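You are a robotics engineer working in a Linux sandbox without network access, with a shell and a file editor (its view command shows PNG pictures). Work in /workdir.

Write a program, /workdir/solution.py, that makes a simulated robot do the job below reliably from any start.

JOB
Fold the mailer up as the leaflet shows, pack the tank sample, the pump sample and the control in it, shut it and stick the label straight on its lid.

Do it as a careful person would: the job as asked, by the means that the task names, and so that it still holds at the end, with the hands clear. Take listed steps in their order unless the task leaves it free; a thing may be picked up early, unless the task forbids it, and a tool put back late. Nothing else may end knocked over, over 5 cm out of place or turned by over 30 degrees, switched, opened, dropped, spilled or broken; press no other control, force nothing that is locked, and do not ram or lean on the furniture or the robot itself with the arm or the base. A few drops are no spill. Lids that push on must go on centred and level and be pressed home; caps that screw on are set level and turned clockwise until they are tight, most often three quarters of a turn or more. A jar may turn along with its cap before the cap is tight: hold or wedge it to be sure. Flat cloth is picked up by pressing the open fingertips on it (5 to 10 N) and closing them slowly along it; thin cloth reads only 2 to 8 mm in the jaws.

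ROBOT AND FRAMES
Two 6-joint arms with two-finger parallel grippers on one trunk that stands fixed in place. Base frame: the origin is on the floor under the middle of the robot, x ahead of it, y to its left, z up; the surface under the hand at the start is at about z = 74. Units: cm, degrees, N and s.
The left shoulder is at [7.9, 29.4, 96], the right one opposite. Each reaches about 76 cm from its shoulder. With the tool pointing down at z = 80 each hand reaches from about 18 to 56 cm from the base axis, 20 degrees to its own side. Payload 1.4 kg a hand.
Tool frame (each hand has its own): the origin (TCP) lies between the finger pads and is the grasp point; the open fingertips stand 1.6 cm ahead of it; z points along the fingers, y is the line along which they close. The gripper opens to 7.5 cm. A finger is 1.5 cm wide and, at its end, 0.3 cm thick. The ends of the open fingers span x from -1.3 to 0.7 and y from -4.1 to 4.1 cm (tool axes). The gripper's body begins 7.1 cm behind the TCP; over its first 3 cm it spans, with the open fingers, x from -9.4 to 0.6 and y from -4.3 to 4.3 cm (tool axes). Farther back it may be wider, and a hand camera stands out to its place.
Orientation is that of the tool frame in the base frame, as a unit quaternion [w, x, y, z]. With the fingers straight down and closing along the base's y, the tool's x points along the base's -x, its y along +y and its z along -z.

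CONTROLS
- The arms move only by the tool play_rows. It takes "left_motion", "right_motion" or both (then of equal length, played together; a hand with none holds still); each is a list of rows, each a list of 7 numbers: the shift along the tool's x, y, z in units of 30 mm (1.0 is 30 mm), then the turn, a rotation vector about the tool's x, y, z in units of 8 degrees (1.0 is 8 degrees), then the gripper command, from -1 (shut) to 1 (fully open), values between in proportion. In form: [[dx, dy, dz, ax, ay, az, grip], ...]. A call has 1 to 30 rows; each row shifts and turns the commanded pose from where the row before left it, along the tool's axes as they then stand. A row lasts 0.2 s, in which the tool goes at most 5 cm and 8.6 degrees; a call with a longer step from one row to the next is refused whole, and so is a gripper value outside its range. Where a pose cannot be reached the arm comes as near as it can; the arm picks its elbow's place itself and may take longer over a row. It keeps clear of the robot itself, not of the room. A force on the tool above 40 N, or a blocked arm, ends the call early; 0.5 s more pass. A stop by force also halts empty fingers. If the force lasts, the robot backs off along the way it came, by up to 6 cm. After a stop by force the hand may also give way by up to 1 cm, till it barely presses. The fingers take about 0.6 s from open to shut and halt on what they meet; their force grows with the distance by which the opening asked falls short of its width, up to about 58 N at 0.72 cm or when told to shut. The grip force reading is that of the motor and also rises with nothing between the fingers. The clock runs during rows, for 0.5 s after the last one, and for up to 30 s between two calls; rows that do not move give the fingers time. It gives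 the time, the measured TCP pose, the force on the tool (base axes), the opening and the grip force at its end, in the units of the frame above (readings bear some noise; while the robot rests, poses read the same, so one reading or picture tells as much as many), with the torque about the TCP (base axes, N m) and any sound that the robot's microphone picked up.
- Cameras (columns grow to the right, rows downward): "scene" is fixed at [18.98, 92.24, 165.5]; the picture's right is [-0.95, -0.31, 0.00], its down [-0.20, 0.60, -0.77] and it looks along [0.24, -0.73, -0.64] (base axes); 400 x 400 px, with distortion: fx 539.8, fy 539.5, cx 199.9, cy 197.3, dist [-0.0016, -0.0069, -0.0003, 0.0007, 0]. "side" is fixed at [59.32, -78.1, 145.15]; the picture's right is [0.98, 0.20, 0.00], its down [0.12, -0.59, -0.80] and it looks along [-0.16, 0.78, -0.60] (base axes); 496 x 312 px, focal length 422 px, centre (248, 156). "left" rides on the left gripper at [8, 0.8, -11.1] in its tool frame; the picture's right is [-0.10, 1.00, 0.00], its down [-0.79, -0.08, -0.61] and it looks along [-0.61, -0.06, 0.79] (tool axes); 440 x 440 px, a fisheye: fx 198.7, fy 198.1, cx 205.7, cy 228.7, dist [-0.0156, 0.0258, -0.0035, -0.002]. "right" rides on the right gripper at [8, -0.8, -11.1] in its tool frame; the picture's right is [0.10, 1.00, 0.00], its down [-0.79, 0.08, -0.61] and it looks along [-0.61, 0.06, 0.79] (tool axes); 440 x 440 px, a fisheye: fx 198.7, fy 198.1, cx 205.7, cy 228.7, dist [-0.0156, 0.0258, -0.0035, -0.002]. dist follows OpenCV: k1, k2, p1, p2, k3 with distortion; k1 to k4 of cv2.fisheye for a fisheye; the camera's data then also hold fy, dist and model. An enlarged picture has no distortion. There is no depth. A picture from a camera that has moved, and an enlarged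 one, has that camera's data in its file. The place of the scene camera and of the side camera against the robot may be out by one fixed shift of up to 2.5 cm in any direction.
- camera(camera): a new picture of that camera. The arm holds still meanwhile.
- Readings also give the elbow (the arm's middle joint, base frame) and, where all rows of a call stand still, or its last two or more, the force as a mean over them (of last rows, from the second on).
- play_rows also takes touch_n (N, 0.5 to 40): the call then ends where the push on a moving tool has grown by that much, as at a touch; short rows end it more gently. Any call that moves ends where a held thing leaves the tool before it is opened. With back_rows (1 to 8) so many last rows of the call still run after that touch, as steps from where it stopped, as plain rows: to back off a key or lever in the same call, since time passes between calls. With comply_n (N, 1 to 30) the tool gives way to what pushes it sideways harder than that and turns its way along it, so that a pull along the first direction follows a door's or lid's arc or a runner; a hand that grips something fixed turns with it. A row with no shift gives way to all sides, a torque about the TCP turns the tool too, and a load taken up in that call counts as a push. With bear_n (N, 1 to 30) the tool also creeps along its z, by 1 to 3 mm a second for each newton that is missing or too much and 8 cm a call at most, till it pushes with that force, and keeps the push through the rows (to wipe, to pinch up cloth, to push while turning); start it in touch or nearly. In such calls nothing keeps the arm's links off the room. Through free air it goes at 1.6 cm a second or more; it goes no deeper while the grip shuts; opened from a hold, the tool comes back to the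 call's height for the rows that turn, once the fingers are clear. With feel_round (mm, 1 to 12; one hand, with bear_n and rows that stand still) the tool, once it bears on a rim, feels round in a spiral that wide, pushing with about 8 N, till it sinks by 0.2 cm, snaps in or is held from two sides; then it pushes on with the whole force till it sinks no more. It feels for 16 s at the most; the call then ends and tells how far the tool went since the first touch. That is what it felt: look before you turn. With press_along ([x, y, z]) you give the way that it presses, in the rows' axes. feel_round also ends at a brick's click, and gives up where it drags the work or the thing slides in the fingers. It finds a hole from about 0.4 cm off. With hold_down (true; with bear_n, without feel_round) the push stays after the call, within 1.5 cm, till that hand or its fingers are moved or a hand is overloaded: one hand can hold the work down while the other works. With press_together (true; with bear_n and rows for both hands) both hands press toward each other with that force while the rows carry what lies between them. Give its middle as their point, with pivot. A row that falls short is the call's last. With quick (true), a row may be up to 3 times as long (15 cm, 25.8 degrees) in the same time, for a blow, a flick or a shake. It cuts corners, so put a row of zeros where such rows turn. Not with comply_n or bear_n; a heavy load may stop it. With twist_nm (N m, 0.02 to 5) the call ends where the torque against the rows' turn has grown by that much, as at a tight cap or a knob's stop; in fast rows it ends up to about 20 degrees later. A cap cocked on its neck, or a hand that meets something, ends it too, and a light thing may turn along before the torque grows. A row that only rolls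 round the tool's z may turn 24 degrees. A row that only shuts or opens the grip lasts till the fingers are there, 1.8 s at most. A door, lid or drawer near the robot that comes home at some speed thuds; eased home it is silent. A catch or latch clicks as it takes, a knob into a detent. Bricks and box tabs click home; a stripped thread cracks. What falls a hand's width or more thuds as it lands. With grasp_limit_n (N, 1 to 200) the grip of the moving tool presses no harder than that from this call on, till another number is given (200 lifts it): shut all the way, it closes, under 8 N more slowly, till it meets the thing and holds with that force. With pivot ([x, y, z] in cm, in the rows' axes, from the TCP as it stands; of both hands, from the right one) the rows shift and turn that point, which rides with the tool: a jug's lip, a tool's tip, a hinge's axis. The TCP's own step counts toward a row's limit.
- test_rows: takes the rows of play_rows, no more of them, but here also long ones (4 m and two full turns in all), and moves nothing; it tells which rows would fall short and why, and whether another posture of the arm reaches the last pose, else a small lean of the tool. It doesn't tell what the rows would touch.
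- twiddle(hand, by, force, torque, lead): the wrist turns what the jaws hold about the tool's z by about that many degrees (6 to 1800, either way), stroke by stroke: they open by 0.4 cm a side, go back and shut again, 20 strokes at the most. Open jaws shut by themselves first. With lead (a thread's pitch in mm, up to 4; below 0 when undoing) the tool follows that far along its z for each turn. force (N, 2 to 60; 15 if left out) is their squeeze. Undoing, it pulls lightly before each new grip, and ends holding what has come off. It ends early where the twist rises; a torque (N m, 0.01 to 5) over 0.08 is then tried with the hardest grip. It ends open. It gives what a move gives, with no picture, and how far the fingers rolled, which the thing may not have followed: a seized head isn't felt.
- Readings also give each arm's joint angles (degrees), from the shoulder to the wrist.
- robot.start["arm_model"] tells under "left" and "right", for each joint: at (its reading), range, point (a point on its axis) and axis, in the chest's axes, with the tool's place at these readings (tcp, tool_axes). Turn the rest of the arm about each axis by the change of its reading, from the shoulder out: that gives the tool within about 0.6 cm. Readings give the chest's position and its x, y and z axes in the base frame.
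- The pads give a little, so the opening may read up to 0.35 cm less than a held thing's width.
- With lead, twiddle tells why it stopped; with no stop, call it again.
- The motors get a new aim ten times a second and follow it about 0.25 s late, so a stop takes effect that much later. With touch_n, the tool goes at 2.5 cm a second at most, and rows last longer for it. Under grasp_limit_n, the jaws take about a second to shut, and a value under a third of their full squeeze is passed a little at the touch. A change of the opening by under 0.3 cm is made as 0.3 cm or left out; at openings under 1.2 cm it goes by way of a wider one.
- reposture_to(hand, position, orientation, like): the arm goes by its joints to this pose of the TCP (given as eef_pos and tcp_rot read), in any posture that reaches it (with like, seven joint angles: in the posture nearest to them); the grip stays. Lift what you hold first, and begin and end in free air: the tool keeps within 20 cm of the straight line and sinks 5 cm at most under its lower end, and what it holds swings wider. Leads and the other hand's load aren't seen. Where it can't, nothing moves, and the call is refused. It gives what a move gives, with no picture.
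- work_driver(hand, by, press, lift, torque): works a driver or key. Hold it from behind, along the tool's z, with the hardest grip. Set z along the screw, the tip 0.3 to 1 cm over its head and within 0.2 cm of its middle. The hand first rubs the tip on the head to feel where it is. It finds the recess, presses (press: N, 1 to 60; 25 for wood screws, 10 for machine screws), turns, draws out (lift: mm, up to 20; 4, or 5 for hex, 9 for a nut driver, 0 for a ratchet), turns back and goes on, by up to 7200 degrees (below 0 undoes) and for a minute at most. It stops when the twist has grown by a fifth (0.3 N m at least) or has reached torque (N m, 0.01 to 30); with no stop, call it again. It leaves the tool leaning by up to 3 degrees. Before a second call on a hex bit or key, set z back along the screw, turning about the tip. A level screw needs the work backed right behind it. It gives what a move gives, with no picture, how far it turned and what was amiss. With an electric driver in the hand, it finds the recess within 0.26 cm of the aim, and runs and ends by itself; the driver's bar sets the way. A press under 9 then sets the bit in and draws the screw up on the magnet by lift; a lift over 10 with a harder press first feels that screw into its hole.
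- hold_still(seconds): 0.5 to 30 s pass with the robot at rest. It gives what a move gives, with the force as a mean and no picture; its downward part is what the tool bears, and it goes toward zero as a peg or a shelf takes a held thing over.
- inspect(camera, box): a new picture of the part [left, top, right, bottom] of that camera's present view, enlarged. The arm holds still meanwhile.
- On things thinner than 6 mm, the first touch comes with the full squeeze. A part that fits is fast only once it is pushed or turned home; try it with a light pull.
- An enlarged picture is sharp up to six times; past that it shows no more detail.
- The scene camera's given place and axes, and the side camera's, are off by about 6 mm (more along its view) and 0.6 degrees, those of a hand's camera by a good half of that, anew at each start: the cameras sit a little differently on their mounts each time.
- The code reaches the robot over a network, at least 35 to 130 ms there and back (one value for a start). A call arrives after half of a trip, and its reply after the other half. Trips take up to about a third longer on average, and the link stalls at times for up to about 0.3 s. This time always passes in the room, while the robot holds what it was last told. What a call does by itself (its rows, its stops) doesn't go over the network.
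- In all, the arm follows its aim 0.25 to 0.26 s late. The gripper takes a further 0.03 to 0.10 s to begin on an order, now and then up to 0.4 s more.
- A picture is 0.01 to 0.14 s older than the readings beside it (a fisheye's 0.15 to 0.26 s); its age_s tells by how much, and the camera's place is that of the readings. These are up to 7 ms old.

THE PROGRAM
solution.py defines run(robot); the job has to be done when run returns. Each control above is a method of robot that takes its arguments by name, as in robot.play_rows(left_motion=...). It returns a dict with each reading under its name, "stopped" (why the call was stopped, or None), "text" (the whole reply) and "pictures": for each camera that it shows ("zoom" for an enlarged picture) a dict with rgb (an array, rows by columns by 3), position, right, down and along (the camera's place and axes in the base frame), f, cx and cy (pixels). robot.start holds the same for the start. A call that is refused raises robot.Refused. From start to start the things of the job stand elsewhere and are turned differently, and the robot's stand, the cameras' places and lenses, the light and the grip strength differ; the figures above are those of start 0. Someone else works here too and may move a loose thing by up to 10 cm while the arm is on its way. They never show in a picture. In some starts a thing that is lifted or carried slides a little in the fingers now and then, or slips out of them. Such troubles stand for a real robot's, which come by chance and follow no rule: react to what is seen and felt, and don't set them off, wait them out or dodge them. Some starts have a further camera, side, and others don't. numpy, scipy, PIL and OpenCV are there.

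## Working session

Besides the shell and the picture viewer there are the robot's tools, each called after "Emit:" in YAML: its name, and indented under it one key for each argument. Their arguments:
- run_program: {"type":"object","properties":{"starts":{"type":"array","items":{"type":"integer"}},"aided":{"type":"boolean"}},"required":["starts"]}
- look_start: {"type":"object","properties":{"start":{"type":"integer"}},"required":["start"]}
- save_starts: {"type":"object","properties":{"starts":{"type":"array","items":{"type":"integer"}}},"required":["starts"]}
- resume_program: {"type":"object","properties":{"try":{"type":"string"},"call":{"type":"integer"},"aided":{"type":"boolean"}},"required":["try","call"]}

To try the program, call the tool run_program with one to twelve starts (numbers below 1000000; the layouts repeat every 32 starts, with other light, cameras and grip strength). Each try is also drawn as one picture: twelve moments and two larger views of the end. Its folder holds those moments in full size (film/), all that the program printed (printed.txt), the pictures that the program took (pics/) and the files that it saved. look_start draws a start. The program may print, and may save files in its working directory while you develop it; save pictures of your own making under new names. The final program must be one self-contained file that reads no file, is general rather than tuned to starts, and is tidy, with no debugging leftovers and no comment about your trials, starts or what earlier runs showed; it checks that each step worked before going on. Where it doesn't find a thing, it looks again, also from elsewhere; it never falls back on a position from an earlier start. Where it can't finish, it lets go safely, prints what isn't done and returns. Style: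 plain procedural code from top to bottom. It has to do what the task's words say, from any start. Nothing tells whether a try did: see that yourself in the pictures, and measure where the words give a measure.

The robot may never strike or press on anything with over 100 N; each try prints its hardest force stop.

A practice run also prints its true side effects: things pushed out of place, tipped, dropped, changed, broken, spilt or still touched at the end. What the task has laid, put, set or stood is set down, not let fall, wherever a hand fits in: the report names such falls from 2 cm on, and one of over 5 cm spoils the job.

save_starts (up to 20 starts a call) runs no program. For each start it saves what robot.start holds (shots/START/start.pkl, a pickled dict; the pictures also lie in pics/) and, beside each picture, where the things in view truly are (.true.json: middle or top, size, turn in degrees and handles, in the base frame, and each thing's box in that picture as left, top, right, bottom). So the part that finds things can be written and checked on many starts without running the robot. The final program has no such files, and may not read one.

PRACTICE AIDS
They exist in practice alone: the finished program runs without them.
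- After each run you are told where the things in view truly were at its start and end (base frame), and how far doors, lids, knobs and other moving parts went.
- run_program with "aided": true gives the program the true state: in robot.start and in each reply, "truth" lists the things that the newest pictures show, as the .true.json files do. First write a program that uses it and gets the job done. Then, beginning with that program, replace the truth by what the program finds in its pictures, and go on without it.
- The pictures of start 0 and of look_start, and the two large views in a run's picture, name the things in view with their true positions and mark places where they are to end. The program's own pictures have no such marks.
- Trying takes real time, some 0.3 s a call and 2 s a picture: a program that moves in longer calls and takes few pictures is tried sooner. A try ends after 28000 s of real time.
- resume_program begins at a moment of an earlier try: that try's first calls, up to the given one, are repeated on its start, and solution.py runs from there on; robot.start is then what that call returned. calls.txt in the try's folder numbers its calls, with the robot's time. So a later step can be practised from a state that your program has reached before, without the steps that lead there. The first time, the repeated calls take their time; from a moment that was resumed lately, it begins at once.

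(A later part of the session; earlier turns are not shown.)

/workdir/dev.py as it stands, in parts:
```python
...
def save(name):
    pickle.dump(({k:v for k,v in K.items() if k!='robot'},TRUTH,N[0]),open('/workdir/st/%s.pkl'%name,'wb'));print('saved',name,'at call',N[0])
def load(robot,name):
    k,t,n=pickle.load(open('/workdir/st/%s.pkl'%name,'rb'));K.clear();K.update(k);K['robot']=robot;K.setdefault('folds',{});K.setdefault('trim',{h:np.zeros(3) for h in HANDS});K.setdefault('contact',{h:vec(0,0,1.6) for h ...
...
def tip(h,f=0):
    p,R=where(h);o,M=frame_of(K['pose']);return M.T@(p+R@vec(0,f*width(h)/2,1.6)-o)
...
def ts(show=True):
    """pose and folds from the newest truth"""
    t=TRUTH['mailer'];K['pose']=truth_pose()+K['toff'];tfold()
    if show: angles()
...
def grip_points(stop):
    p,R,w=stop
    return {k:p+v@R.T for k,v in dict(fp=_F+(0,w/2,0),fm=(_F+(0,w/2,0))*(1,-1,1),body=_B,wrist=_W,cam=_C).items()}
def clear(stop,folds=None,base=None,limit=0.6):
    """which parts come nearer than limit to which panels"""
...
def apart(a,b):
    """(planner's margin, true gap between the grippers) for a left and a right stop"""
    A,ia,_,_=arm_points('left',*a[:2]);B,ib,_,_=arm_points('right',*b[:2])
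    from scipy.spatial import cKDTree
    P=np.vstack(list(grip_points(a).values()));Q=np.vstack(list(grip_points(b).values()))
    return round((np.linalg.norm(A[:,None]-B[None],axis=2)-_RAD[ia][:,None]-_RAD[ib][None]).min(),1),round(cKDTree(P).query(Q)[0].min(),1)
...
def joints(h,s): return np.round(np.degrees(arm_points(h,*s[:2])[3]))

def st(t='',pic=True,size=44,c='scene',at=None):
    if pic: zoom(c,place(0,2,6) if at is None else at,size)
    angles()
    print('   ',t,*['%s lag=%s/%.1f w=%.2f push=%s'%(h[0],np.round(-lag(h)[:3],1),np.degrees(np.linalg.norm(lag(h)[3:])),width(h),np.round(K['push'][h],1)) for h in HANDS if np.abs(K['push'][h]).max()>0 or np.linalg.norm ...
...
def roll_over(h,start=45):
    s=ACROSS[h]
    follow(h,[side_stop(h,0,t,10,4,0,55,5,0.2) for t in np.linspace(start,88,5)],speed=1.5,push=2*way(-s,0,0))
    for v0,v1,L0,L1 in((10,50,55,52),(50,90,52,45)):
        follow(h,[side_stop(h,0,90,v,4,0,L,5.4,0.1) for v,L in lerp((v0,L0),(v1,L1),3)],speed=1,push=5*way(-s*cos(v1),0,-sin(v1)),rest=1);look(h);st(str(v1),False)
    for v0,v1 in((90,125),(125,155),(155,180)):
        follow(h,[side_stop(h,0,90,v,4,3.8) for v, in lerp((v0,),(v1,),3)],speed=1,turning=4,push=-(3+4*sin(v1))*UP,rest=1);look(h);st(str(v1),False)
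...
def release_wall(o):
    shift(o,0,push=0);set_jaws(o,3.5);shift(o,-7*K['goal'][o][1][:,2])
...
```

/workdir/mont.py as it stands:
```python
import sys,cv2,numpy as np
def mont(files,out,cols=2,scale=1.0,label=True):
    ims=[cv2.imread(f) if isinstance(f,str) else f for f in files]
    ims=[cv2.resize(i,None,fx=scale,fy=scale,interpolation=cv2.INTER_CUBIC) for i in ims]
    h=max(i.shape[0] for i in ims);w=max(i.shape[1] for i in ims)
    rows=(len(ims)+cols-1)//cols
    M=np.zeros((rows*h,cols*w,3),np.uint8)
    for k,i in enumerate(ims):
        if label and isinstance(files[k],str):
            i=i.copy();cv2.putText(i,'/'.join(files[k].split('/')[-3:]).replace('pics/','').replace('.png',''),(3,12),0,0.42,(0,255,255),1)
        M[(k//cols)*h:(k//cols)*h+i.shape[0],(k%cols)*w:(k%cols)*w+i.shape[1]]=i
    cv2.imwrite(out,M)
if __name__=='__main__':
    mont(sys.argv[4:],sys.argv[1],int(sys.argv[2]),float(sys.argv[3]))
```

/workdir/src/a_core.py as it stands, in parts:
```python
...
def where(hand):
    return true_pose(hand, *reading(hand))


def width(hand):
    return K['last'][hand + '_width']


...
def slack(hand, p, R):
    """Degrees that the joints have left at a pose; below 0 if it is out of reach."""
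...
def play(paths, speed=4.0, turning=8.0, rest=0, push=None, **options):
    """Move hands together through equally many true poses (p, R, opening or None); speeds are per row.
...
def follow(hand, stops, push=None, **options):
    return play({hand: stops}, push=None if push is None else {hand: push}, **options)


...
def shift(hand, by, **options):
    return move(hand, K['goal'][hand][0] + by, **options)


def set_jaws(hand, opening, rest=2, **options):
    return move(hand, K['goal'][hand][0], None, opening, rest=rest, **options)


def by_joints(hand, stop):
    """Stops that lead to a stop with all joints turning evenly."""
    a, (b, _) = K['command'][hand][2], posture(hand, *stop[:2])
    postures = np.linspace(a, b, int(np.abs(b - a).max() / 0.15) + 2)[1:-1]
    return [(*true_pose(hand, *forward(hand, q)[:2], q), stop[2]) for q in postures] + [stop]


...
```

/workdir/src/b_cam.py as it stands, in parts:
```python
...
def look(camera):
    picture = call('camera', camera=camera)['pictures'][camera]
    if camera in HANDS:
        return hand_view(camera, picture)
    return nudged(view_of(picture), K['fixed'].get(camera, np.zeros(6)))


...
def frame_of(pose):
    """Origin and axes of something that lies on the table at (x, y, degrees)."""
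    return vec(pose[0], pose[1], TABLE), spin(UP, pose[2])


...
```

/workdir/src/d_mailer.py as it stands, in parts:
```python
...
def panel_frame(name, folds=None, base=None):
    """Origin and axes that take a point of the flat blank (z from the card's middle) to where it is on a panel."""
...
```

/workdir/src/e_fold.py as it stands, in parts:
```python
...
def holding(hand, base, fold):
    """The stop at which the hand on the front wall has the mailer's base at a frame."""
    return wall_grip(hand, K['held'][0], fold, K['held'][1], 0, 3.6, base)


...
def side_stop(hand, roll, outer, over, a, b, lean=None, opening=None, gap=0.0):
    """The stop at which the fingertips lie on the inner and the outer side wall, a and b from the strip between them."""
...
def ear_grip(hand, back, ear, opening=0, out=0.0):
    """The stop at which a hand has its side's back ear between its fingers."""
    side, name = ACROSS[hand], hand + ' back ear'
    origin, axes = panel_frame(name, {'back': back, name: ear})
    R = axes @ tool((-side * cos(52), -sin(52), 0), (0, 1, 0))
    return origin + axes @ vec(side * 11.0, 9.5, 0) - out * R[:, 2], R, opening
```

Emit:
resume_program:
  try: "056_start29"
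  call: 152
  aided: true

```text
start 29: the program ran to its end; ended at 249 s after 25 calls; force stops 0; side effects: lab box right inner is still touched; lab box left dust is still touched; picture: runs/057_start29/film.png
truly, at the start (base frame, cm): mailer middle [39.6, -6.9, 74.1], turned -90.0 degrees; tank sample middle [58.1, 24.5, 75.7], turned -67.0 degrees; mailer inside top [40.0, -6.9, 74.3], turned -90.0 degrees; pump sample middle [47.1, 17.0, 75.7], turned -46.0 degrees; control middle [58.3, 9.7, 75.7], turned 124.0 degrees; label middle [48.1, -35.8, 81.5], turned -74.0 degrees; mailer right outer wall middle [39.6, -18.6, 74.1], turned to -0.0 degrees (shut 90.0, open 0.0); mailer right front ear middle [31.7, -17.6, 74.1], turned to -0.0 degrees (shut 90.0, open 0.0); mailer right wall top middle [39.6, -21.9, 74.1], turned to -0.0 degrees (shut 90.0, open 0.0); red lead middle [38.4, 56.0, 74.2]; mailer right inner wall middle [39.6, -25.0, 74.1], turned to -0.0 degrees (shut 90.0, open 0.0); white lead middle [38.4, 44.0, 74.2]; mailer front wall middle [31.6, -6.9, 74.1], turned to 0.0 degrees (shut 90.0, open 0.0); mailer right back ear middle [47.5, -17.6, 74.1], turned to 0.0 degrees (shut 90.0, open 0.0); mailer back wall middle [47.7, -6.9, 74.1], turned to -0.0 degrees (shut 90.0, open 0.0); red plug middle [50.4, 53.8, 74.6], turned -90.0 degrees
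truly, at the end (base frame, cm): mailer middle [43.8, -2.6, 74.4], turned -90.0 degrees; tank sample middle [58.1, 24.5, 75.7], turned -67.0 degrees; mailer inside top [44.2, -2.6, 74.6], turned -90.0 degrees; pump sample middle [50.2, 19.6, 75.7], turned -23.0 degrees; control middle [55.2, 18.6, 75.7], turned 55.0 degrees; label middle [48.1, -35.8, 81.5], turned -74.0 degrees; mailer left back ear middle [49.7, 8.2, 76.8], turned to -4.8 degrees (shut 90.0, open 0.0); mailer right front ear middle [40.5, -11.0, 77.6], turned to 89.8 degrees (shut 90.0, open 0.0); mailer right outer wall middle [43.7, -11.3, 77.6], turned to 89.7 degrees (shut 90.0, open 0.0); mailer right inner wall middle [43.7, -10.0, 78.1], turned to 113.5 degrees (shut 90.0, open 0.0); mailer right wall top middle [43.7, -11.0, 80.7], turned to 51.4 degrees (shut 90.0, open 0.0); mailer right back ear middle [47.2, -11.0, 77.8], turned to 89.4 degrees (shut 90.0, open 0.0); mailer left outer wall middle [43.8, 9.2, 74.1], turned to 1.7 degrees (shut 90.0, open 0.0); mailer left wall top middle [43.8, 12.4, 74.2], turned to 0.9 degrees (shut 90.0, open 0.0); mailer left lid wing middle [50.8, 7.5, 84.8], turned to -1.3 degrees (shut 90.0, open 0.0); mailer front wall middle [38.3, -2.4, 77.3], turned to 84.8 degrees (shut 90.0, open 0.0)
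truly, parts that move: mailer right outer wall turns from 90 (shut) to 0 (open) degrees: -0 at the start, -0 to 91.5 on the way, 89.7 at the end; mailer right front ear turns from 90 (shut) to 0 (open) degrees: -0 at the start, -34 to 172 on the way, 89.8 at the end; mailer right wall top turns from 90 (shut) to 0 (open) degrees: -0 at the start, -0 to 66.7 on the way, 51.4 at the end; mailer right inner wall turns from 90 (shut) to 0 (open) degrees: -0 at the start, -0 to 119.4 on the way, 113.5 at the end; mailer front wall turns from 90 (shut) to 0 (open) degrees: 0 at the start, 0 to 93.2 on the way, 84.8 at the end; mailer right back ear turns from 90 (shut) to 0 (open) degrees: 0 at the start, -2.2 to 145 on the way, 89.4 at the end; mailer back wall turns from 90 (shut) to 0 (open) degrees: -0 at the start, -0 to 84.2 on the way, 76.3 at the end; mailer right lid wing turns from 90 (shut) to 0 (open) degrees: 1.1 at the start, 0.8 to 1.1 on the way, 0.8 at the end
   T#161 [43.3, -2.2, 74.3] -90.0 1 Router=43 ~Rfrontear=92 Rwalltop=1 Rinner=1 ~front=86 Rbackear=76 back=76 Louter=1 ~Lfrontear=-34 Lbackear=-5 Lwalltop=1 Linner=1 ~Rlidwing=1 Llidwing=-2
    back held l lag=[-0.2 0.2 -1.4]/2.2 w=3.33 push=[0 0 -8 0 0 0] r lag=[0 0 0.1]/0.2 w=0.00 push=[0 0 0 0 0 0]
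saved backheld at call 161
   T#164 [43.0, -2.2, 74.6] -94.0 3 Router=91 Rfrontear=106 Rwalltop=47 Rinner=12 ~front=86 Rbackear=95 ~back=76 Louter=3 ~Lfrontear=-34 Lbackear=-3 ~Linner=1 Llidwing=1
    50 l lag=[0.1 0.5 -1.7]/3.2 w=3.33 push=[0 0 -8 0 0 0] r lag=[-0.6 0 -0.5]/1.4 w=5.35 push=[0 3.2 -3.8 0 0 0]
   T#166 [43.2, -2.2, 74.4] -92.0 2 Router=91 Rfrontear=102 Rwalltop=67 Rinner=44 front=85 Rbackear=98 ~back=76 Louter=2 ~Lfrontear=-34 Lbackear=-4 ~Linner=1
    90 l lag=[0.2 0.5 -1.7]/3.2 w=3.33 push=[0 0 -8 0 0 0] r lag=[-0.2 -0.8 -0.7]/1.9 w=5.38 push=[0 0 -5 0 0 0]
   T#168 [43.2, -2.2, 74.4] -92.0 2 Router=89 Rfrontear=92 Rwalltop=64 Rinner=86 front=85 Rbackear=91 ~back=76 Louter=2 ~Lfrontear=-34 Lbackear=-4 ~Linner=1
    125 l lag=[0.2 0.5 -1.7]/3.1 w=3.33 push=[0 0 -8 0 0 0] r lag=[-1.2 -0.5 -1.7]/3.3 w=4.52 push=[0 0 -6.3 0 0 0]
   T#170 [43.4, -2.4, 74.4] -91.0 2 Router=89 Rfrontear=90 Rwalltop=59 Rinner=103 front=85 Rbackear=89 ~back=76 Louter=2 ~Lfrontear=-34 Lbackear=-5 ~Linner=1
    155 l lag=[0.1 0.5 -1.7]/3.2 w=3.33 push=[0 0 -8 0 0 0] r lag=[-1 -0.4 -1]/2.5 w=2.74 push=[0 0 -4.7 0 0 0]
   ! 171 stopped in row 4 (right hand): the held thing left the tool; the commanded pose is now the measured one
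   T#172 [43.5, -2.4, 74.4] -91.0 2 Router=90 Rfrontear=90 Rwalltop=60 Rinner=114 front=85 Rbackear=90 ~back=76 Louter=2 ~Lfrontear=-34 Lbackear=-5 ~Linner=1
    180 l lag=[0.3 0.5 -1.5]/2.9 w=3.33 push=[0 0 -8 0 0 0] r lag=[0 0 0]/0.0 w=1.45 push=[0 0 0 0 0 0]
saved preclick at call 172
   T#175 [43.5, -2.4, 74.4] -91.0 2 Router=90 Rfrontear=90 Rwalltop=60 Rinner=119 front=85 Rbackear=90 ~back=76 Louter=2 ~Lfrontear=-34 Lbackear=-5 ~Linner=1 Llidwing=-1
    shut l lag=[0.2 0.5 -1.5]/2.9 w=3.33 push=[0 0 -8 0 0 0] r lag=[0 -0.2 0]/0.8 w=0.86 push=[0 0 0 0 0 0]
   T#177 [43.8, -2.6, 74.4] -90.0 2 Router=90 Rfrontear=90 Rwalltop=51 Rinner=114 front=85 Rbackear=89 ~back=76 Louter=2 ~Lfrontear=-34 Lbackear=-5 ~Linner=1 Llidwing=-1
    open l lag=[0.2 0.5 -1.5]/3.0 w=3.33 push=[0 0 -8 0 0 0] r lag=[0.2 0.2 0]/0.7 w=2.48 push=[0 0 0 0 0 0]
```

```bash
cd /workdir; d=runs/057_start29; ls $d/pics | grep png | head -8; python3 mont.py v/a.png 3 1.2 $(ls $d/pics/*.png | grep -v 000_ | head -2) $d/film/11*; cut -c1-200 $d/printed.txt | head -5
```

```text
189_right.png
197_right.png
198_zoom.png
202_right.png
204_right.png
206_right.png
208_right.png
210_right.png
   T#161 [43.3, -2.2, 74.3] -90.0 1 Router=43 ~Rfrontear=92 Rwalltop=1 Rinner=1 ~front=86 Rbackear=76 back=76 Louter=1 ~Lfrontear=-34 Lbackear=-5 Lwalltop=1 Linner=1 ~Rlidwing=1 Llidwing=-2
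    back held l lag=[-0.2 0.2 -1.4]/2.2 w=3.33 push=[0 0 -8 0 0 0] r lag=[0 0 0.1]/0.2 w=0.00 push=[0 0 0 0 0 0]
saved backheld at call 161
   T#164 [43.0, -2.2, 74.6] -94.0 3 Router=91 Rfrontear=106 Rwalltop=47 Rinner=12 ~front=86 Rbackear=95 ~back=76 Louter=3 ~Lfrontear=-34 Lbackear=-3 ~Linner=1 Llidwing=1
    50 l lag=[0.1 0.5 -1.7]/3.2 w=3.33 push=[0 0 -8 0 0 0] r lag=[-0.6 0 -0.5]/1.4 w=5.35 push=[0 3.2 -3.8 0 0 0]
```

View /workdir/v/a.png

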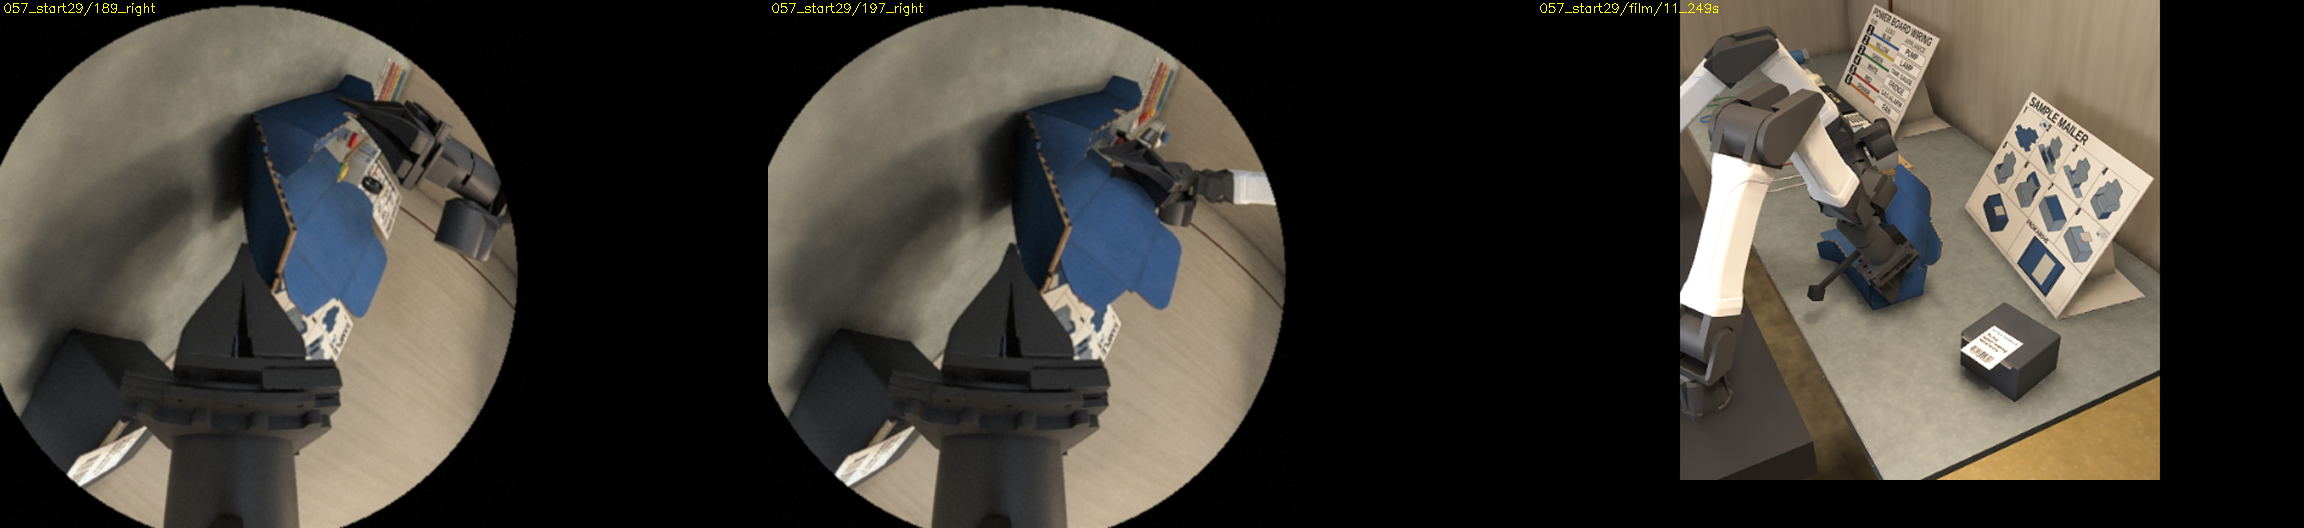

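```bash
cd /workdir; cat > t.py <<'E'
from dev import *
load(None,'backheld')
print(K['last']['text'][:420]);print(K['toff'],K['pose'],K['opening'])
s=(*where('left'),width('left'))
print(clear(s,limit=1.5));print(tip('left',1),tip('left',-1));print(frame_of(K['pose'])[1].T@s[1])
o,M=panel_frame('back')
for k,P in grip_points(s).items(): Q=(P-o)@M;print(k,Q.min(0),Q.max(0))
E
python3 t.py; python3 mont.py v/a.png 2 2 runs/057_start29/pics/198_zoom.png runs/057_start29/pics/197_right.png
```

```text
t: 232.7
left_eef_pos: [48.62, 7.21, 77.51]
left_tcp_rot: [0.339, 0.588, 0.633, -0.373]
left_wrist_force: [4.7, 0.9, 3.7]
left_moment: [-0.02, 0.07, 0.0]
left_width: 3.33
left_gripper_force: 50.4
left_joint angles: [13.6, 50.6, 0.0, 93.6, 13.9, 32.0, -59.9]
left_elbow: [27.8, 24.7, 112.7]
right_eef_pos: [42.53, -20.65, 81.54]
right_tcp_rot: [0.192, 0.062, 0.868, 0.453]
right_wrist_force: [-0.2, 1.3, 0.1]
right_moment
[-0.9 -0.18 -0.17] [42.4 -2.38 -90.17] {'left': 0, 'right': 0.08}
['fp-back 0.4', 'fp-lid 1.1', 'fp-left back ear 0.0', 'fp-left wing 0.0', 'body-left wing 0.0', 'cam-table 0.9']
[-8.39 6.65 2.66] [-8.22 3.34 2.95]
[[-0.49 -0.05 0.87]
 [-0.1 1 0]
 [-0.86 -0.09 -0.5]]
fp [-16.33 7.38 -2.66] [-8.12 19.14 1.01]
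fm [-16.04 6.85 2.35] [-7.94 18.48 5.93]
body [-18.89 10.69 -2.6] [-11.01 22.06 7.51]
wrist [-30.3 14.31 -0.55] [-14.63 26.76 7.49]
cam [-25.01 5.64 -0.05] [-21.55 16.73 2.84]
```

View /workdir/v/a.png

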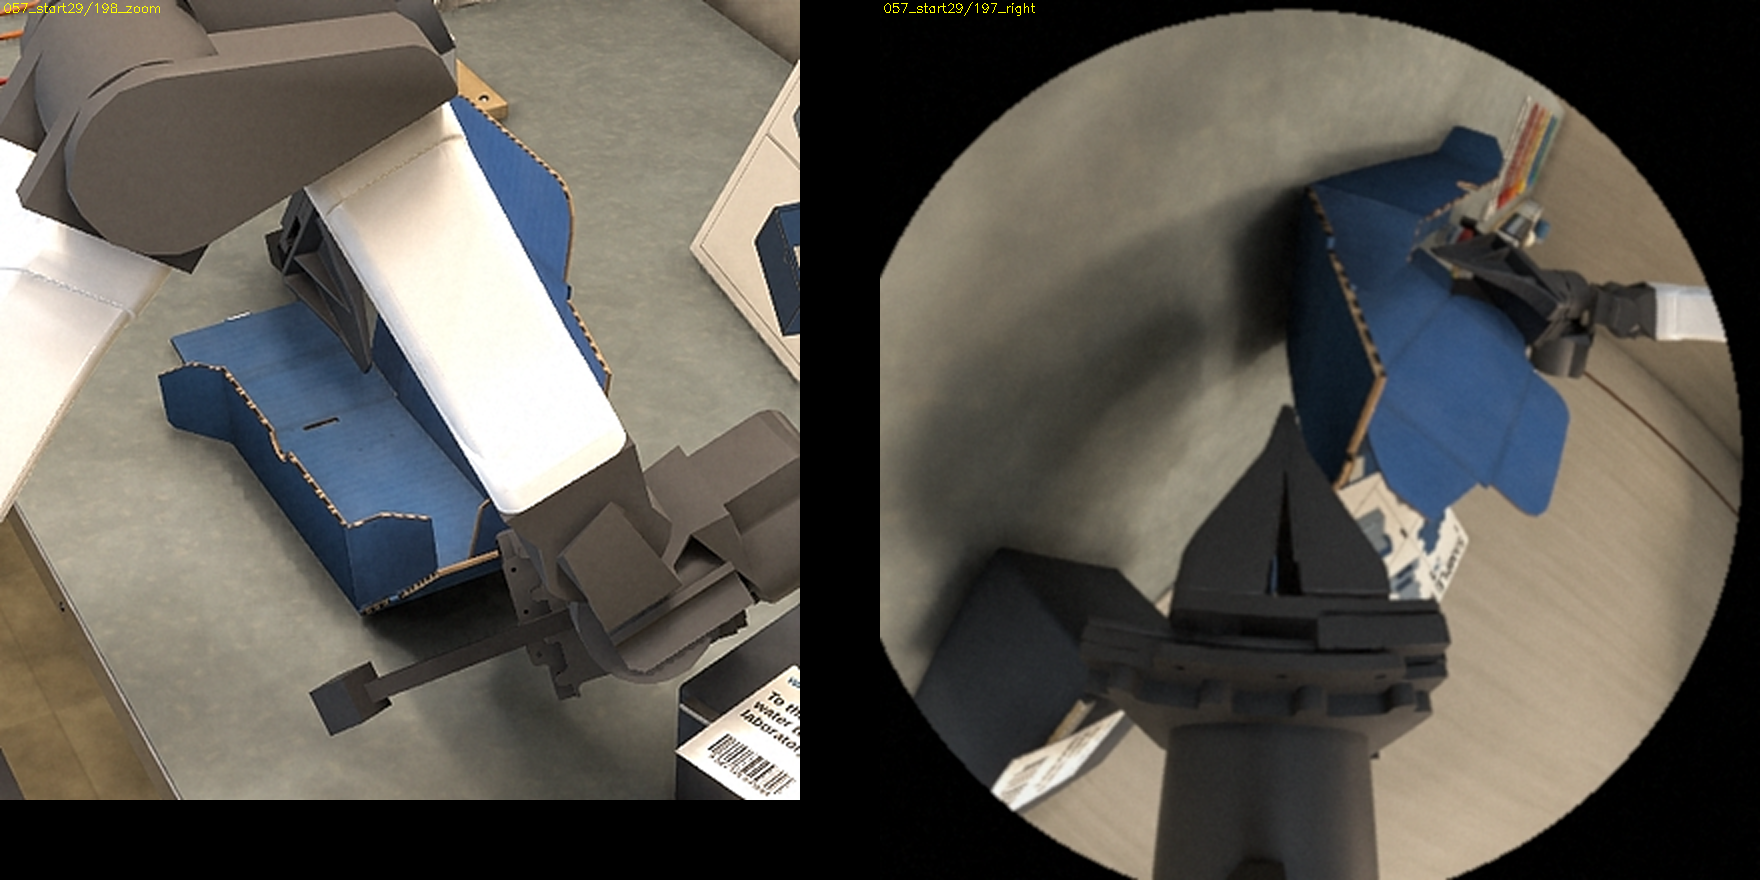

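```bash
cd /workdir; cat > t.py <<'E'
from dev import *
load(None,'raisedR')
for pose in ((42.4,-2.3,-88),(40,-2,-90),(40,3,-90),(40,10,-90),(44,6,-90)):
  K['pose']=vec(*pose);print(pose)
  for b in (60,73,86):
    f={'back':b}
    print('  ',b,*['%s %.0f'%(joints('left',s),slack('left',*s[:2])) for s in (ear_grip('left',b,0,5,6),ear_grip('left',b,0,5,0))],clear(ear_grip('left',b,0,5,6),f,limit=1.5) if pose[0]==42.4 else '',clear(ear_grip('left',b,0,5,0),f,limit=2.5) if pose[0]==42.4 else '')
K['pose']=vec(42.4,-2.3,-88)
print(clear(ear_grip('left',73,0,5.5,0),{'back':60},limit=2.5))
print(apart(ear_grip('left',86,0),side_stop('right',0,90,180,4,3.8)))
E
python3 t.py
```

```text
(42.4, -2.3, -88)
   60 [4 92 5 88 49 95] -9 [8 82 36 85 47 100] 3 [] ['fp-left back ear 2.4', 'fm-table 1.2', 'fm-left back ear 1.9', 'body-table 1.6', 'body-left wing 2.3']
   73 [4 62 61 70 50 96] 18 [9 64 68 57 49 102] 16 [] ['fp-left back ear 2.4', 'fm-table 2.0', 'fm-left back ear 1.9', 'body-left wing 2.3']
   86 [5 48 87 45 52 97] 21 [10 53 89 34 52 103] 15 [] ['fp-left back ear 2.4', 'fm-left back ear 1.9', 'body-left wing 2.3']
(40, -2, -90)
   60 [4 86 17 88 50 93] 0 [9 76 48 80 48 98] 8  
   73 [4 59 67 68 50 94] 20 [9 61 74 55 49 100] 18  
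   86 [5 45 91 45 51 95] 23 [10 51 93 33 52 101] 17  
(40, 3, -90)
   60 [-2 86 18 88 53 87] 0 [3 76 48 85 50 91] 3  
   73 [-2 61 65 74 52 86] 14 [3 62 74 60 51 92] 26  
   86 [-2 46 89 51 52 86] 32 [3 51 93 38 52 92] 26  
(40, 10, -90)
   60 [-9 91 7 88 57 80] -7 [-6 80 41 88 55 82] 0  
   73 [-10 65 57 83 55 76] 5 [-6 64 70 69 54 81] 19  
   86 [-11 50 83 61 53 74] 27 [-6 53 89 48 53 80] 38  
(44, 6, -90)
   60 [-5 90 9 88 54 85] -5 [-1 95 8 88 52 88] -6  
   73 [-5 91 2 88 54 82] -12 [-1 73 51 75 52 87] 13  
   86 [-5 56 71 62 52 81] 26 [-1 59 77 50 52 87] 31  
['fm-table 1.9', 'fm-back 2.0', 'fm-lid 2.5', 'fm-left back ear 1.2', 'fm-left wing 1.5', 'body-left wing 2.3']
(np.float64(12.1), np.float64(12.5))
```

```bash
cd /workdir; cat >> dev.py <<'E'
def fork_back(o,to=86):
    b=max(75,(K['folds']['back']+to)/2);a=ear_grip(o,b,0,5.5,5.5)
    assert follow(o,by_joints(o,(a[0]+4*UP,*a[1:]))+[a]);assert follow(o,[ear_grip(o,b,0,5.5)],speed=2)
    follow(o,[ear_grip(o,to,0,3),ear_grip(o,to,0,0)],rest=2);st('pinched',False)
    shift(o,0,push=-8*UP)
E
cat > solution.py <<'E'
import sys; sys.path.insert(0,'/workdir')
from dev import *
def run(robot):
    load(robot,'raisedR');h,o='right','left'
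    release_wall(o);fork_back(o);look(h);st('back held',True);ts(False);save('backheld')
    roll_over(h,35);save('preclick')
    set_jaws(h,0);look(h);st('shut',True)
    set_jaws(h,2.5);look(h);st('open',False)
E
```

```text
(no output)
```

Emit:
resume_program:
  try: "056_start29"
  call: 152
  aided: true

```text
start 29: the program ran to its end; ended at 255 s after 26 calls; force stops 0; side effects: lab box left back ear is still touched; lab box left dust is still touched; lab box right roll is still touched; lab box right inner is still touched; sample pump is still touched; picture: runs/058_start29/film.png
truly, at the start (base frame, cm): mailer middle [39.6, -6.9, 74.1], turned -90.0 degrees; tank sample middle [58.1, 24.5, 75.7], turned -67.0 degrees; mailer inside top [40.0, -6.9, 74.3], turned -90.0 degrees; pump sample middle [47.1, 17.0, 75.7], turned -46.0 degrees; control middle [58.3, 9.7, 75.7], turned 124.0 degrees; label middle [48.1, -35.8, 81.5], turned -74.0 degrees; mailer right outer wall middle [39.6, -18.6, 74.1], turned to -0.0 degrees (shut 90.0, open 0.0); mailer right front ear middle [31.7, -17.6, 74.1], turned to -0.0 degrees (shut 90.0, open 0.0); mailer right wall top middle [39.6, -21.9, 74.1], turned to -0.0 degrees (shut 90.0, open 0.0); red lead middle [38.4, 56.0, 74.2]; mailer right inner wall middle [39.6, -25.0, 74.1], turned to -0.0 degrees (shut 90.0, open 0.0); white lead middle [38.4, 44.0, 74.2]; mailer front wall middle [31.6, -6.9, 74.1], turned to 0.0 degrees (shut 90.0, open 0.0); mailer right back ear middle [47.5, -17.6, 74.1], turned to 0.0 degrees (shut 90.0, open 0.0); mailer back wall middle [47.7, -6.9, 74.1], turned to -0.0 degrees (shut 90.0, open 0.0); red plug middle [50.4, 53.8, 74.6], turned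 -90.0 degrees
truly, at the end (base frame, cm): mailer middle [42.0, 1.2, 74.2], turned -90.0 degrees; tank sample middle [58.1, 24.5, 75.7], turned -67.0 degrees; mailer inside top [42.4, 1.2, 74.4], turned -90.0 degrees; pump sample middle [48.1, 22.0, 75.8], turned -35.0 degrees; control middle [55.6, 17.4, 75.7], turned 56.0 degrees; label middle [48.1, -35.8, 81.5], turned -74.0 degrees; mailer left back ear middle [48.6, 12.0, 76.7], turned to -7.2 degrees (shut 90.0, open 0.0); mailer right outer wall middle [42.1, -7.5, 77.1], turned to 92.5 degrees (shut 90.0, open 0.0); mailer right wall top middle [42.1, -7.3, 80.3], turned to 13.7 degrees (shut 90.0, open 0.0); mailer right front ear middle [38.6, -6.1, 77.1], turned to 121.8 degrees (shut 90.0, open 0.0); mailer right back ear middle [46.5, -7.1, 77.6], turned to 94.9 degrees (shut 90.0, open 0.0); mailer left lid wing middle [52.1, 11.0, 84.0], turned to -0.7 degrees (shut 90.0, open 0.0); mailer left outer wall middle [42.0, 13.0, 74.3], turned to -1.2 degrees (shut 90.0, open 0.0); mailer right inner wall middle [42.1, -6.2, 83.2], turned to 5.1 degrees (shut 90.0, open 0.0); mailer back wall middle [48.5, 1.3, 76.8], turned to 62.9 degrees (shut 90.0, open 0.0); mailer left wall top middle [42.0, 16.2, 74.2], turned to 0.0 degrees (shut 90.0, open 0.0)
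truly, parts that move: mailer right outer wall turns from 90 (shut) to 0 (open) degrees: -0 at the start, -0 to 94.1 on the way, 92.5 at the end; mailer right front ear turns from 90 (shut) to 0 (open) degrees: -0 at the start, -0 to 159.7 on the way, 121.8 at the end; mailer right wall top turns from 90 (shut) to 0 (open) degrees: -0 at the start, -0 to 13.8 on the way, 13.7 at the end; mailer right inner wall turns from 90 (shut) to 0 (open) degrees: -0 at the start, -0 to 9.2 on the way, 5.1 at the end; mailer front wall turns from 90 (shut) to 0 (open) degrees: 0 at the start, 0 to 90.5 on the way, 86.1 at the end; mailer right back ear turns from 90 (shut) to 0 (open) degrees: 0 at the start, 0 to 98.2 on the way, 94.9 at the end; mailer back wall turns from 90 (shut) to 0 (open) degrees: -0 at the start, -0 to 66.9 on the way, 62.9 at the end; mailer left front ear turns from 90 (shut) to 0 (open) degrees: -33.9 at the start, -33.9 to -33.9 on the way, -33.9 at the end
=1 ~front=86 Rbackear=76 ~back=64 ~Lfrontear=-34 Lbackear=-5 Lwalltop=1 Linner=1 ~Rlidwing=1
    pinched l lag=[0.2 0 -0.1]/0.1 w=2.31 push=[0 0 0 0 0 0] r lag=[0 0 0.1]/0.2 w=0.00 push=[0 0 0 0 0 0]
   T#162 [42.8, -2.4, 74.1] -86.0 0 Router=44 Rfrontear=92 Rwalltop=1 Rinner=1 ~front=86 ~Rbackear=76 back=65 ~Lfrontear=-34 Lbackear=-5 Lwalltop=1 Linner=1 ~Rlidwing=1
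    back held l lag=[0.2 0.2 -0.7]/2.3 w=2.31 push=[0 0 -8 0 0 0] r lag=[0 0 0.1]/0.2 w=0.00 push=[0 0 0 0 0 0]
saved backheld at call 162
   T#165 [41.0, 0.3, 74.2] -92.0 1 Router=91 Rfrontear=96 Rwalltop=11 Rinner=7 ~front=86 Rbackear=91 back=62 ~Lfrontear=-34 Lbackear=-5 ~Lwalltop=1 ~Linner=1 Rlidwing=1 Llidwing=-1
    50 l lag=[0.2 0.3 -0.8]/2.8 w=2.28 push=[0 0 -8 0 0 0] r lag=[-0.7 -0.3 -1.1]/2.2 w=5.35 push=[-0.2 3.2 -3.8 0 0 0]
   T#167 [41.4, 0.9, 74.2] -91.0 1 Router=94 Rfrontear=149 Rwalltop=9 Rinner=1 ~front=86 Rbackear=98 back=62 ~Lfrontear=-34 Lbackear=-6 ~Lwalltop=1 ~Linner=1 Rlidwing=1
    90 l lag=[0.5 0.8 -0.8]/3.2 w=2.28 push=[0 0 -8 0 0 0] r lag=[0.2 -1 -0.1]/1.6 w=5.35 push=[0 0 -5 0 0 0]
   T#169 [41.8, 1.2, 74.2] -90.0 0 Router=94 Rfrontear=160 ~front=86 Rbackear=98 back=62 ~Lfrontear=-34 Lbackear=-7 ~Lwalltop=1 ~Linner=1 Rlidwing=1
    125 l lag=[0.7 1.1 -0.9]/3.7 w=2.28 push=[0 0 -8 0 0 0] r lag=[0.7 -0.3 1.4]/3.2 w=4.49 push=[0 0 -6.3 0 0 0]
   T#171 [42.0, 1.3, 74.3] -90.0 1 Router=87 Rfrontear=93 Rwalltop=2 Rinner=2 ~front=86 Rbackear=88 back=62 Louter=-1 ~Lfrontear=-34 Lbackear=-7 ~Linner=1 ~Rlidwing=1
    155 l lag=[0.7 1.2 -1]/4.1 w=2.28 push=[0 0 -8 0 0 0] r lag=[-1.4 -0.8 -1.6]/4.0 w=2.57 push=[0 0 -4.7 0 0 0]
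   T#173 [42.1, 1.2, 74.2] -90.0 1 Router=92 Rfrontear=106 Rwalltop=13 Rinner=9 ~front=86 Rbackear=93 back=63 Louter=-1 ~Lfrontear=-34 Lbackear=-7 ~Linner=1 ~Rlidwing=1
    180 l lag=[0.7 1.2 -1]/4.3 w=2.28 push=[0 0 -8 0 0 0] r lag=[-0.8 -1 -0.5]/2.3 w=0.96 push=[0 0 -3 0 0 0]
saved preclick at call 173
   T#176 [42.1, 1.2, 74.2] -90.0 1 Router=92 Rfrontear=112 Rwalltop=14 Rinner=7 ~front=86 Rbackear=94 back=63 Louter=-1 ~Lfrontear=-34 Lbackear=-7 ~Linner=1 ~Rlidwing=1
    shut l lag=[0.7 1.2 -1]/4.3 w=2.28 push=[0 0 -8 0 0 0] r lag=[-0.7 -1 -0.4]/2.4 w=0.00 push=[0 0 -3 0 0 0]
   T#178 [42.0, 1.2, 74.2] -90.0 1 Router=92 Rfrontear=122 Rwalltop=14 Rinner=5 ~front=86 Rbackear=95 back=63 Louter=-1 ~Lfrontear=-34 Lbackear=-7 ~Linner=1 ~Rlidwing=1
    open l lag=[0.7 1.2 -1]/4.4 w=2.28 push=[0 0 -8 0 0 0] r lag=[-0.7 -1.2 -0.3]/2.8 w=2.44 push=[0 0 -3 0 0 0]
```

```bash
cd /workdir; d=runs/058_start29; python3 mont.py v/a.png 2 1.8 $(ls $d/pics/*.png | grep -v 000_ | sed -n 2,3p); cat > t.py <<'E'
from dev import *
load(None,'backheld')
print(K['last']['text'][:220]);print(K['toff'],K['pose'],K['opening'])
s=(*where('left'),width('left'))
print(clear(s,limit=1.5));print(tip('left',1),tip('left',-1));print(frame_of(K['pose'])[1].T@s[1])
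o,M=frame_of(K['pose'])
for k,P in grip_points(s).items(): Q=(P-o)@M;print(k,Q.min(0),Q.max(0))
E
python3 t.py
```

```text
t: 239.0
left_eef_pos: [48.57, 8.99, 77.73]
left_tcp_rot: [0.241, 0.685, -0.659, 0.196]
left_wrist_force: [-3.8, -1.1, 10.8]
left_moment: [0.89, 0.11, 0.01]
left_width: 2.31
left_gripper_force: 50.0
left_joint angles: [1
[-0.9 -0.18 -0.17] [41.9 -2.58 -86.17] {'left': 0, 'right': 0.08}
['fp-left back ear 0.8', 'fm-left back ear 0.2']
[-10.33 5.34 2.56] [-10.28 7.64 2.4]
[[0.81 -0.02 0.58]
 [0.02 -1 -0.07]
 [0.58 0.07 -0.81]]
fp [-21.87 3.29 2.24] [-9.81 5.98 10.12]
fm [-21.78 7.63 2.06] [-9.74 10.88 9.77]
body [-24.8 2.53 3.74] [-14.77 11.73 12.54]
wrist [-31.61 4.08 7.45] [-18.03 11.44 22.84]
cam [-20.89 6.11 14.65] [-9.96 8.95 19.11]
```

View /workdir/v/a.png

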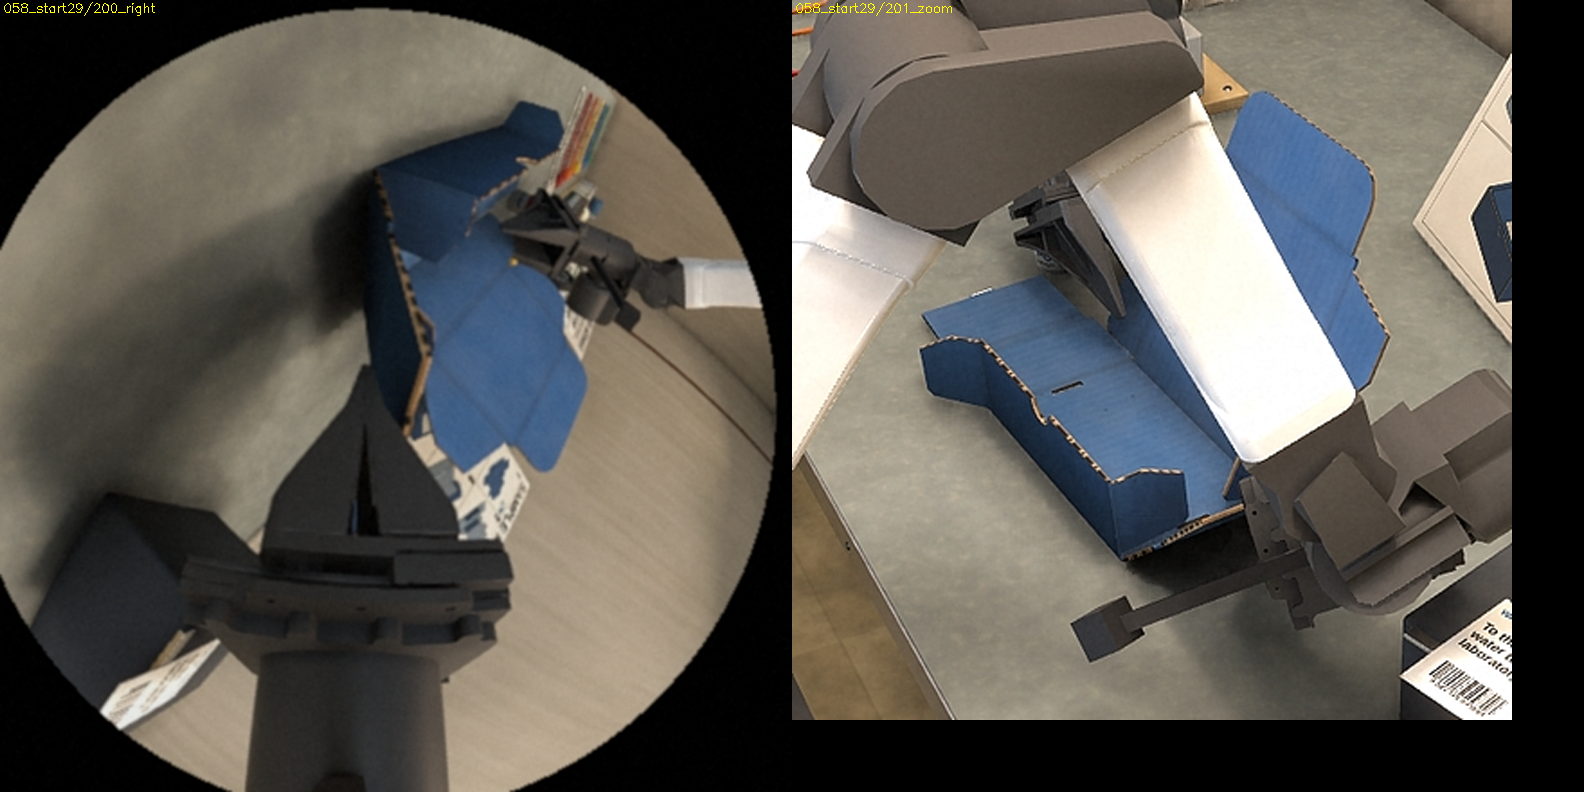

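```bash
cd /workdir; cat > solution.py <<'E'
import sys; sys.path.insert(0,'/workdir')
from dev import *
def run(robot):
    load(robot,'raisedR');h,o='right','left'
    shift(o,0,push=0)
    K['pose']=K['pose']+(-1.5,-6,0)
    play({o:[holding(o,frame_of(K['pose']),90)],h:[side_stop(h,0,35,10,3.5,0,55,SHUT,0.2)]},speed=1.5);look(h);ts()
    release_wall(o);fork_back(o);look(h);st('back held',False);ts(False);save('backheld')
    assert width(o)<0.5
    roll_over(h,35);save('preclick')
    set_jaws(h,0);look(h);st('shut',True)
    set_jaws(h,2.5);look(h);st('open',False)
E
```

```text
(no output)
```

Emit:
resume_program:
  try: "056_start29"
  call: 152
  aided: true

```text
start 29: the program ran to its end; ended at 259 s after 28 calls; force stops 0; side effects: lab box left back ear is still touched; lab box right inner is still touched; picture: runs/059_start29/film.png
truly, at the start (base frame, cm): mailer middle [39.6, -6.9, 74.1], turned -90.0 degrees; tank sample middle [58.1, 24.5, 75.7], turned -67.0 degrees; mailer inside top [40.0, -6.9, 74.3], turned -90.0 degrees; pump sample middle [47.1, 17.0, 75.7], turned -46.0 degrees; control middle [58.3, 9.7, 75.7], turned 124.0 degrees; label middle [48.1, -35.8, 81.5], turned -74.0 degrees; mailer right outer wall middle [39.6, -18.6, 74.1], turned to -0.0 degrees (shut 90.0, open 0.0); mailer right front ear middle [31.7, -17.6, 74.1], turned to -0.0 degrees (shut 90.0, open 0.0); mailer right wall top middle [39.6, -21.9, 74.1], turned to -0.0 degrees (shut 90.0, open 0.0); red lead middle [38.4, 56.0, 74.2]; mailer right inner wall middle [39.6, -25.0, 74.1], turned to -0.0 degrees (shut 90.0, open 0.0); white lead middle [38.4, 44.0, 74.2]; mailer front wall middle [31.6, -6.9, 74.1], turned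 to 0.0 degrees (shut 90.0, open 0.0); mailer right back ear middle [47.5, -17.6, 74.1], turned to 0.0 degrees (shut 90.0, open 0.0); mailer back wall middle [47.7, -6.9, 74.1], turned to -0.0 degrees (shut 90.0, open 0.0); red plug middle [50.4, 53.8, 74.6], turned -90.0 degrees
truly, at the end (base frame, cm): mailer middle [43.4, -7.7, 74.2], turned -84.0 degrees; tank sample middle [58.1, 24.5, 75.7], turned -67.0 degrees; mailer inside top [43.8, -7.7, 74.4], turned -84.0 degrees; pump sample middle [48.4, 20.7, 75.7], turned -38.0 degrees; control middle [55.2, 18.6, 75.7], turned 55.0 degrees; label middle [48.1, -35.8, 81.5], turned -74.0 degrees; mailer left back ear middle [47.6, 3.5, 77.0], turned to -1.6 degrees (shut 90.0, open 0.0); mailer right wall top middle [44.2, -16.3, 80.3], turned to 28.9 degrees (shut 90.0, open 0.0); mailer right outer wall middle [44.3, -16.5, 77.1], turned to 90.4 degrees (shut 90.0, open 0.0); mailer right back ear middle [47.4, -15.8, 77.2], turned to 90.0 degrees (shut 90.0, open 0.0); mailer right inner wall middle [44.0, -14.5, 82.9], turned to 6.6 degrees (shut 90.0, open 0.0); mailer right front ear middle [41.2, -16.5, 77.1], turned to 91.5 degrees (shut 90.0, open 0.0); mailer left outer wall middle [42.1, 3.9, 74.2], turned to 0.8 degrees (shut 90.0, open 0.0); mailer right lid wing middle [50.3, -16.9, 85.1], turned to 1.0 degrees (shut 90.0, open 0.0); mailer left wall top middle [41.7, 7.2, 74.3], turned to 1.1 degrees (shut 90.0, open 0.0); mailer left lid wing middle [48.2, 2.7, 85.1], turned to -0.2 degrees (shut 90.0, open 0.0)
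truly, parts that move: mailer right outer wall turns from 90 (shut) to 0 (open) degrees: -0 at the start, -0 to 90.6 on the way, 90.4 at the end; mailer right front ear turns from 90 (shut) to 0 (open) degrees: -0 at the start, -0 to 92.5 on the way, 91.5 at the end; mailer right wall top turns from 90 (shut) to 0 (open) degrees: -0 at the start, -5.7 to 28.9 on the way, 28.9 at the end; mailer right inner wall turns from 90 (shut) to 0 (open) degrees: -0 at the start, -6 to 6.6 on the way, 6.6 at the end; mailer front wall turns from 90 (shut) to 0 (open) degrees: 0 at the start, 0 to 90.5 on the way, 86.1 at the end; mailer right back ear turns from 90 (shut) to 0 (open) degrees: 0 at the start, 0 to 91.9 on the way, 90 at the end; mailer back wall turns from 90 (shut) to 0 (open) degrees: -0 at the start, -0 to 84.2 on the way, 84.2 at the end; mailer left front ear turns from 90 (shut) to 0 (open) degrees: -33.9 at the start, -33.9 to -33.9 on the way, -33.9 at the end
 w=0.20 push=[0 0 0 0 0 0] r lag=[0 0.1 0]/0.5 w=0.00 push=[0 0 0 0 0 0]
   T#164 [43.3, -8.4, 74.2] -79.0 1 Router=41 Rfrontear=92 Rwalltop=1 Rinner=1 ~front=86 ~Rbackear=76 back=84 Louter=1 ~Lfrontear=-34 Lbackear=-7 Lwalltop=1 Linner=1 ~Rlidwing=1
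    back held l lag=[-0.2 0.1 -1.3]/1.9 w=0.20 push=[0 0 -8 0 0 0] r lag=[0 0.1 0]/0.5 w=0.00 push=[0 0 0 0 0 0]
saved backheld at call 164
   T#167 [42.9, -8.2, 74.2] -81.0 0 Router=86 Rfrontear=91 Rwalltop=-5 Rinner=-4 ~front=86 Rbackear=89 ~back=84 ~Lfrontear=-34 Lbackear=-5 Lwalltop=1 ~Linner=1 Rlidwing=1
    50 l lag=[-0.2 0.1 -1.3]/1.8 w=0.20 push=[0 0 -8 0 0 0] r lag=[-0.3 -0.1 -0.8]/1.2 w=5.41 push=[-0.6 3.2 -3.8 0 0 0]
   T#169 [42.9, -8.2, 74.1] -82.0 0 Router=87 Rfrontear=91 Rwalltop=-6 Rinner=-6 ~front=86 Rbackear=89 ~back=84 ~Lfrontear=-34 Lbackear=-5 Lwalltop=1 ~Linner=1 Rlidwing=1
    90 l lag=[-0.2 0.1 -1.3]/1.8 w=0.20 push=[0 0 -8 0 0 0] r lag=[0.3 -0.7 -0.1]/1.6 w=5.41 push=[0 0 -5 0 0 0]
   ! 170 stopped in row 7 (right hand): the held thing left the tool; the commanded pose is now the measured one
   T#171 [43.2, -8.1, 74.2] -82.0 0 Router=89 Rfrontear=92 Rwalltop=2 Rinner=2 ~front=86 Rbackear=89 ~back=84 ~Lfrontear=-34 Lbackear=-4 Lwalltop=1 ~Linner=1 Rlidwing=1
    125 l lag=[0.1 0.2 -1]/1.1 w=0.20 push=[0 0 -8 0 0 0] r lag=[0 0 0]/0.0 w=4.62 push=[0 0 0 0 0 0]
   T#173 [43.4, -7.7, 74.1] -83.0 0 Router=91 Rfrontear=92 Rwalltop=11 Rinner=1 ~front=86 Rbackear=92 ~back=84 ~Lfrontear=-34 Lbackear=-2 Lwalltop=1 ~Linner=1 Rlidwing=1
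    155 l lag=[0.5 0.3 -1]/1.3 w=0.20 push=[0 0 -8 0 0 0] r lag=[1.2 0.7 2.1]/4.4 w=3.43 push=[0 0 -4.7 0 0 0]
   T#175 [43.4, -7.7, 74.2] -84.0 1 Router=90 Rfrontear=92 Rwalltop=28 Rinner=7 ~front=86 Rbackear=90 ~back=84 ~Lfrontear=-34 Lbackear=-2 Lwalltop=1 ~Linner=1 Rlidwing=1
    180 l lag=[0.5 0.3 -1]/1.2 w=0.20 push=[0 0 -8 0 0 0] r lag=[1.3 0.8 2.3]/4.3 w=3.46 push=[0 0 -3 0 0 0]
saved preclick at call 175
   T#178 [43.4, -7.7, 74.2] -84.0 1 Router=90 Rfrontear=92 Rwalltop=29 Rinner=7 ~front=86 Rbackear=90 ~back=84 ~Lfrontear=-34 Lbackear=-2 Lwalltop=1 ~Linner=1 Rlidwing=1
    shut l lag=[0.5 0.3 -1]/1.2 w=0.20 push=[0 0 -8 0 0 0] r lag=[1.3 0.8 2.3]/4.3 w=3.46 push=[0 0 -3 0 0 0]
   T#180 [43.4, -7.7, 74.2] -84.0 1 Router=90 Rfrontear=92 Rwalltop=29 Rinner=7 ~front=86 Rbackear=90 ~back=84 ~Lfrontear=-34 Lbackear=-2 Lwalltop=1 ~Linner=1 Rlidwing=1
    open l lag=[0.5 0.3 -0.9]/1.2 w=0.20 push=[0 0 -8 0 0 0] r lag=[1.3 0.8 2.3]/4.3 w=3.43 push=[0 0 -3 0 0 0]
```

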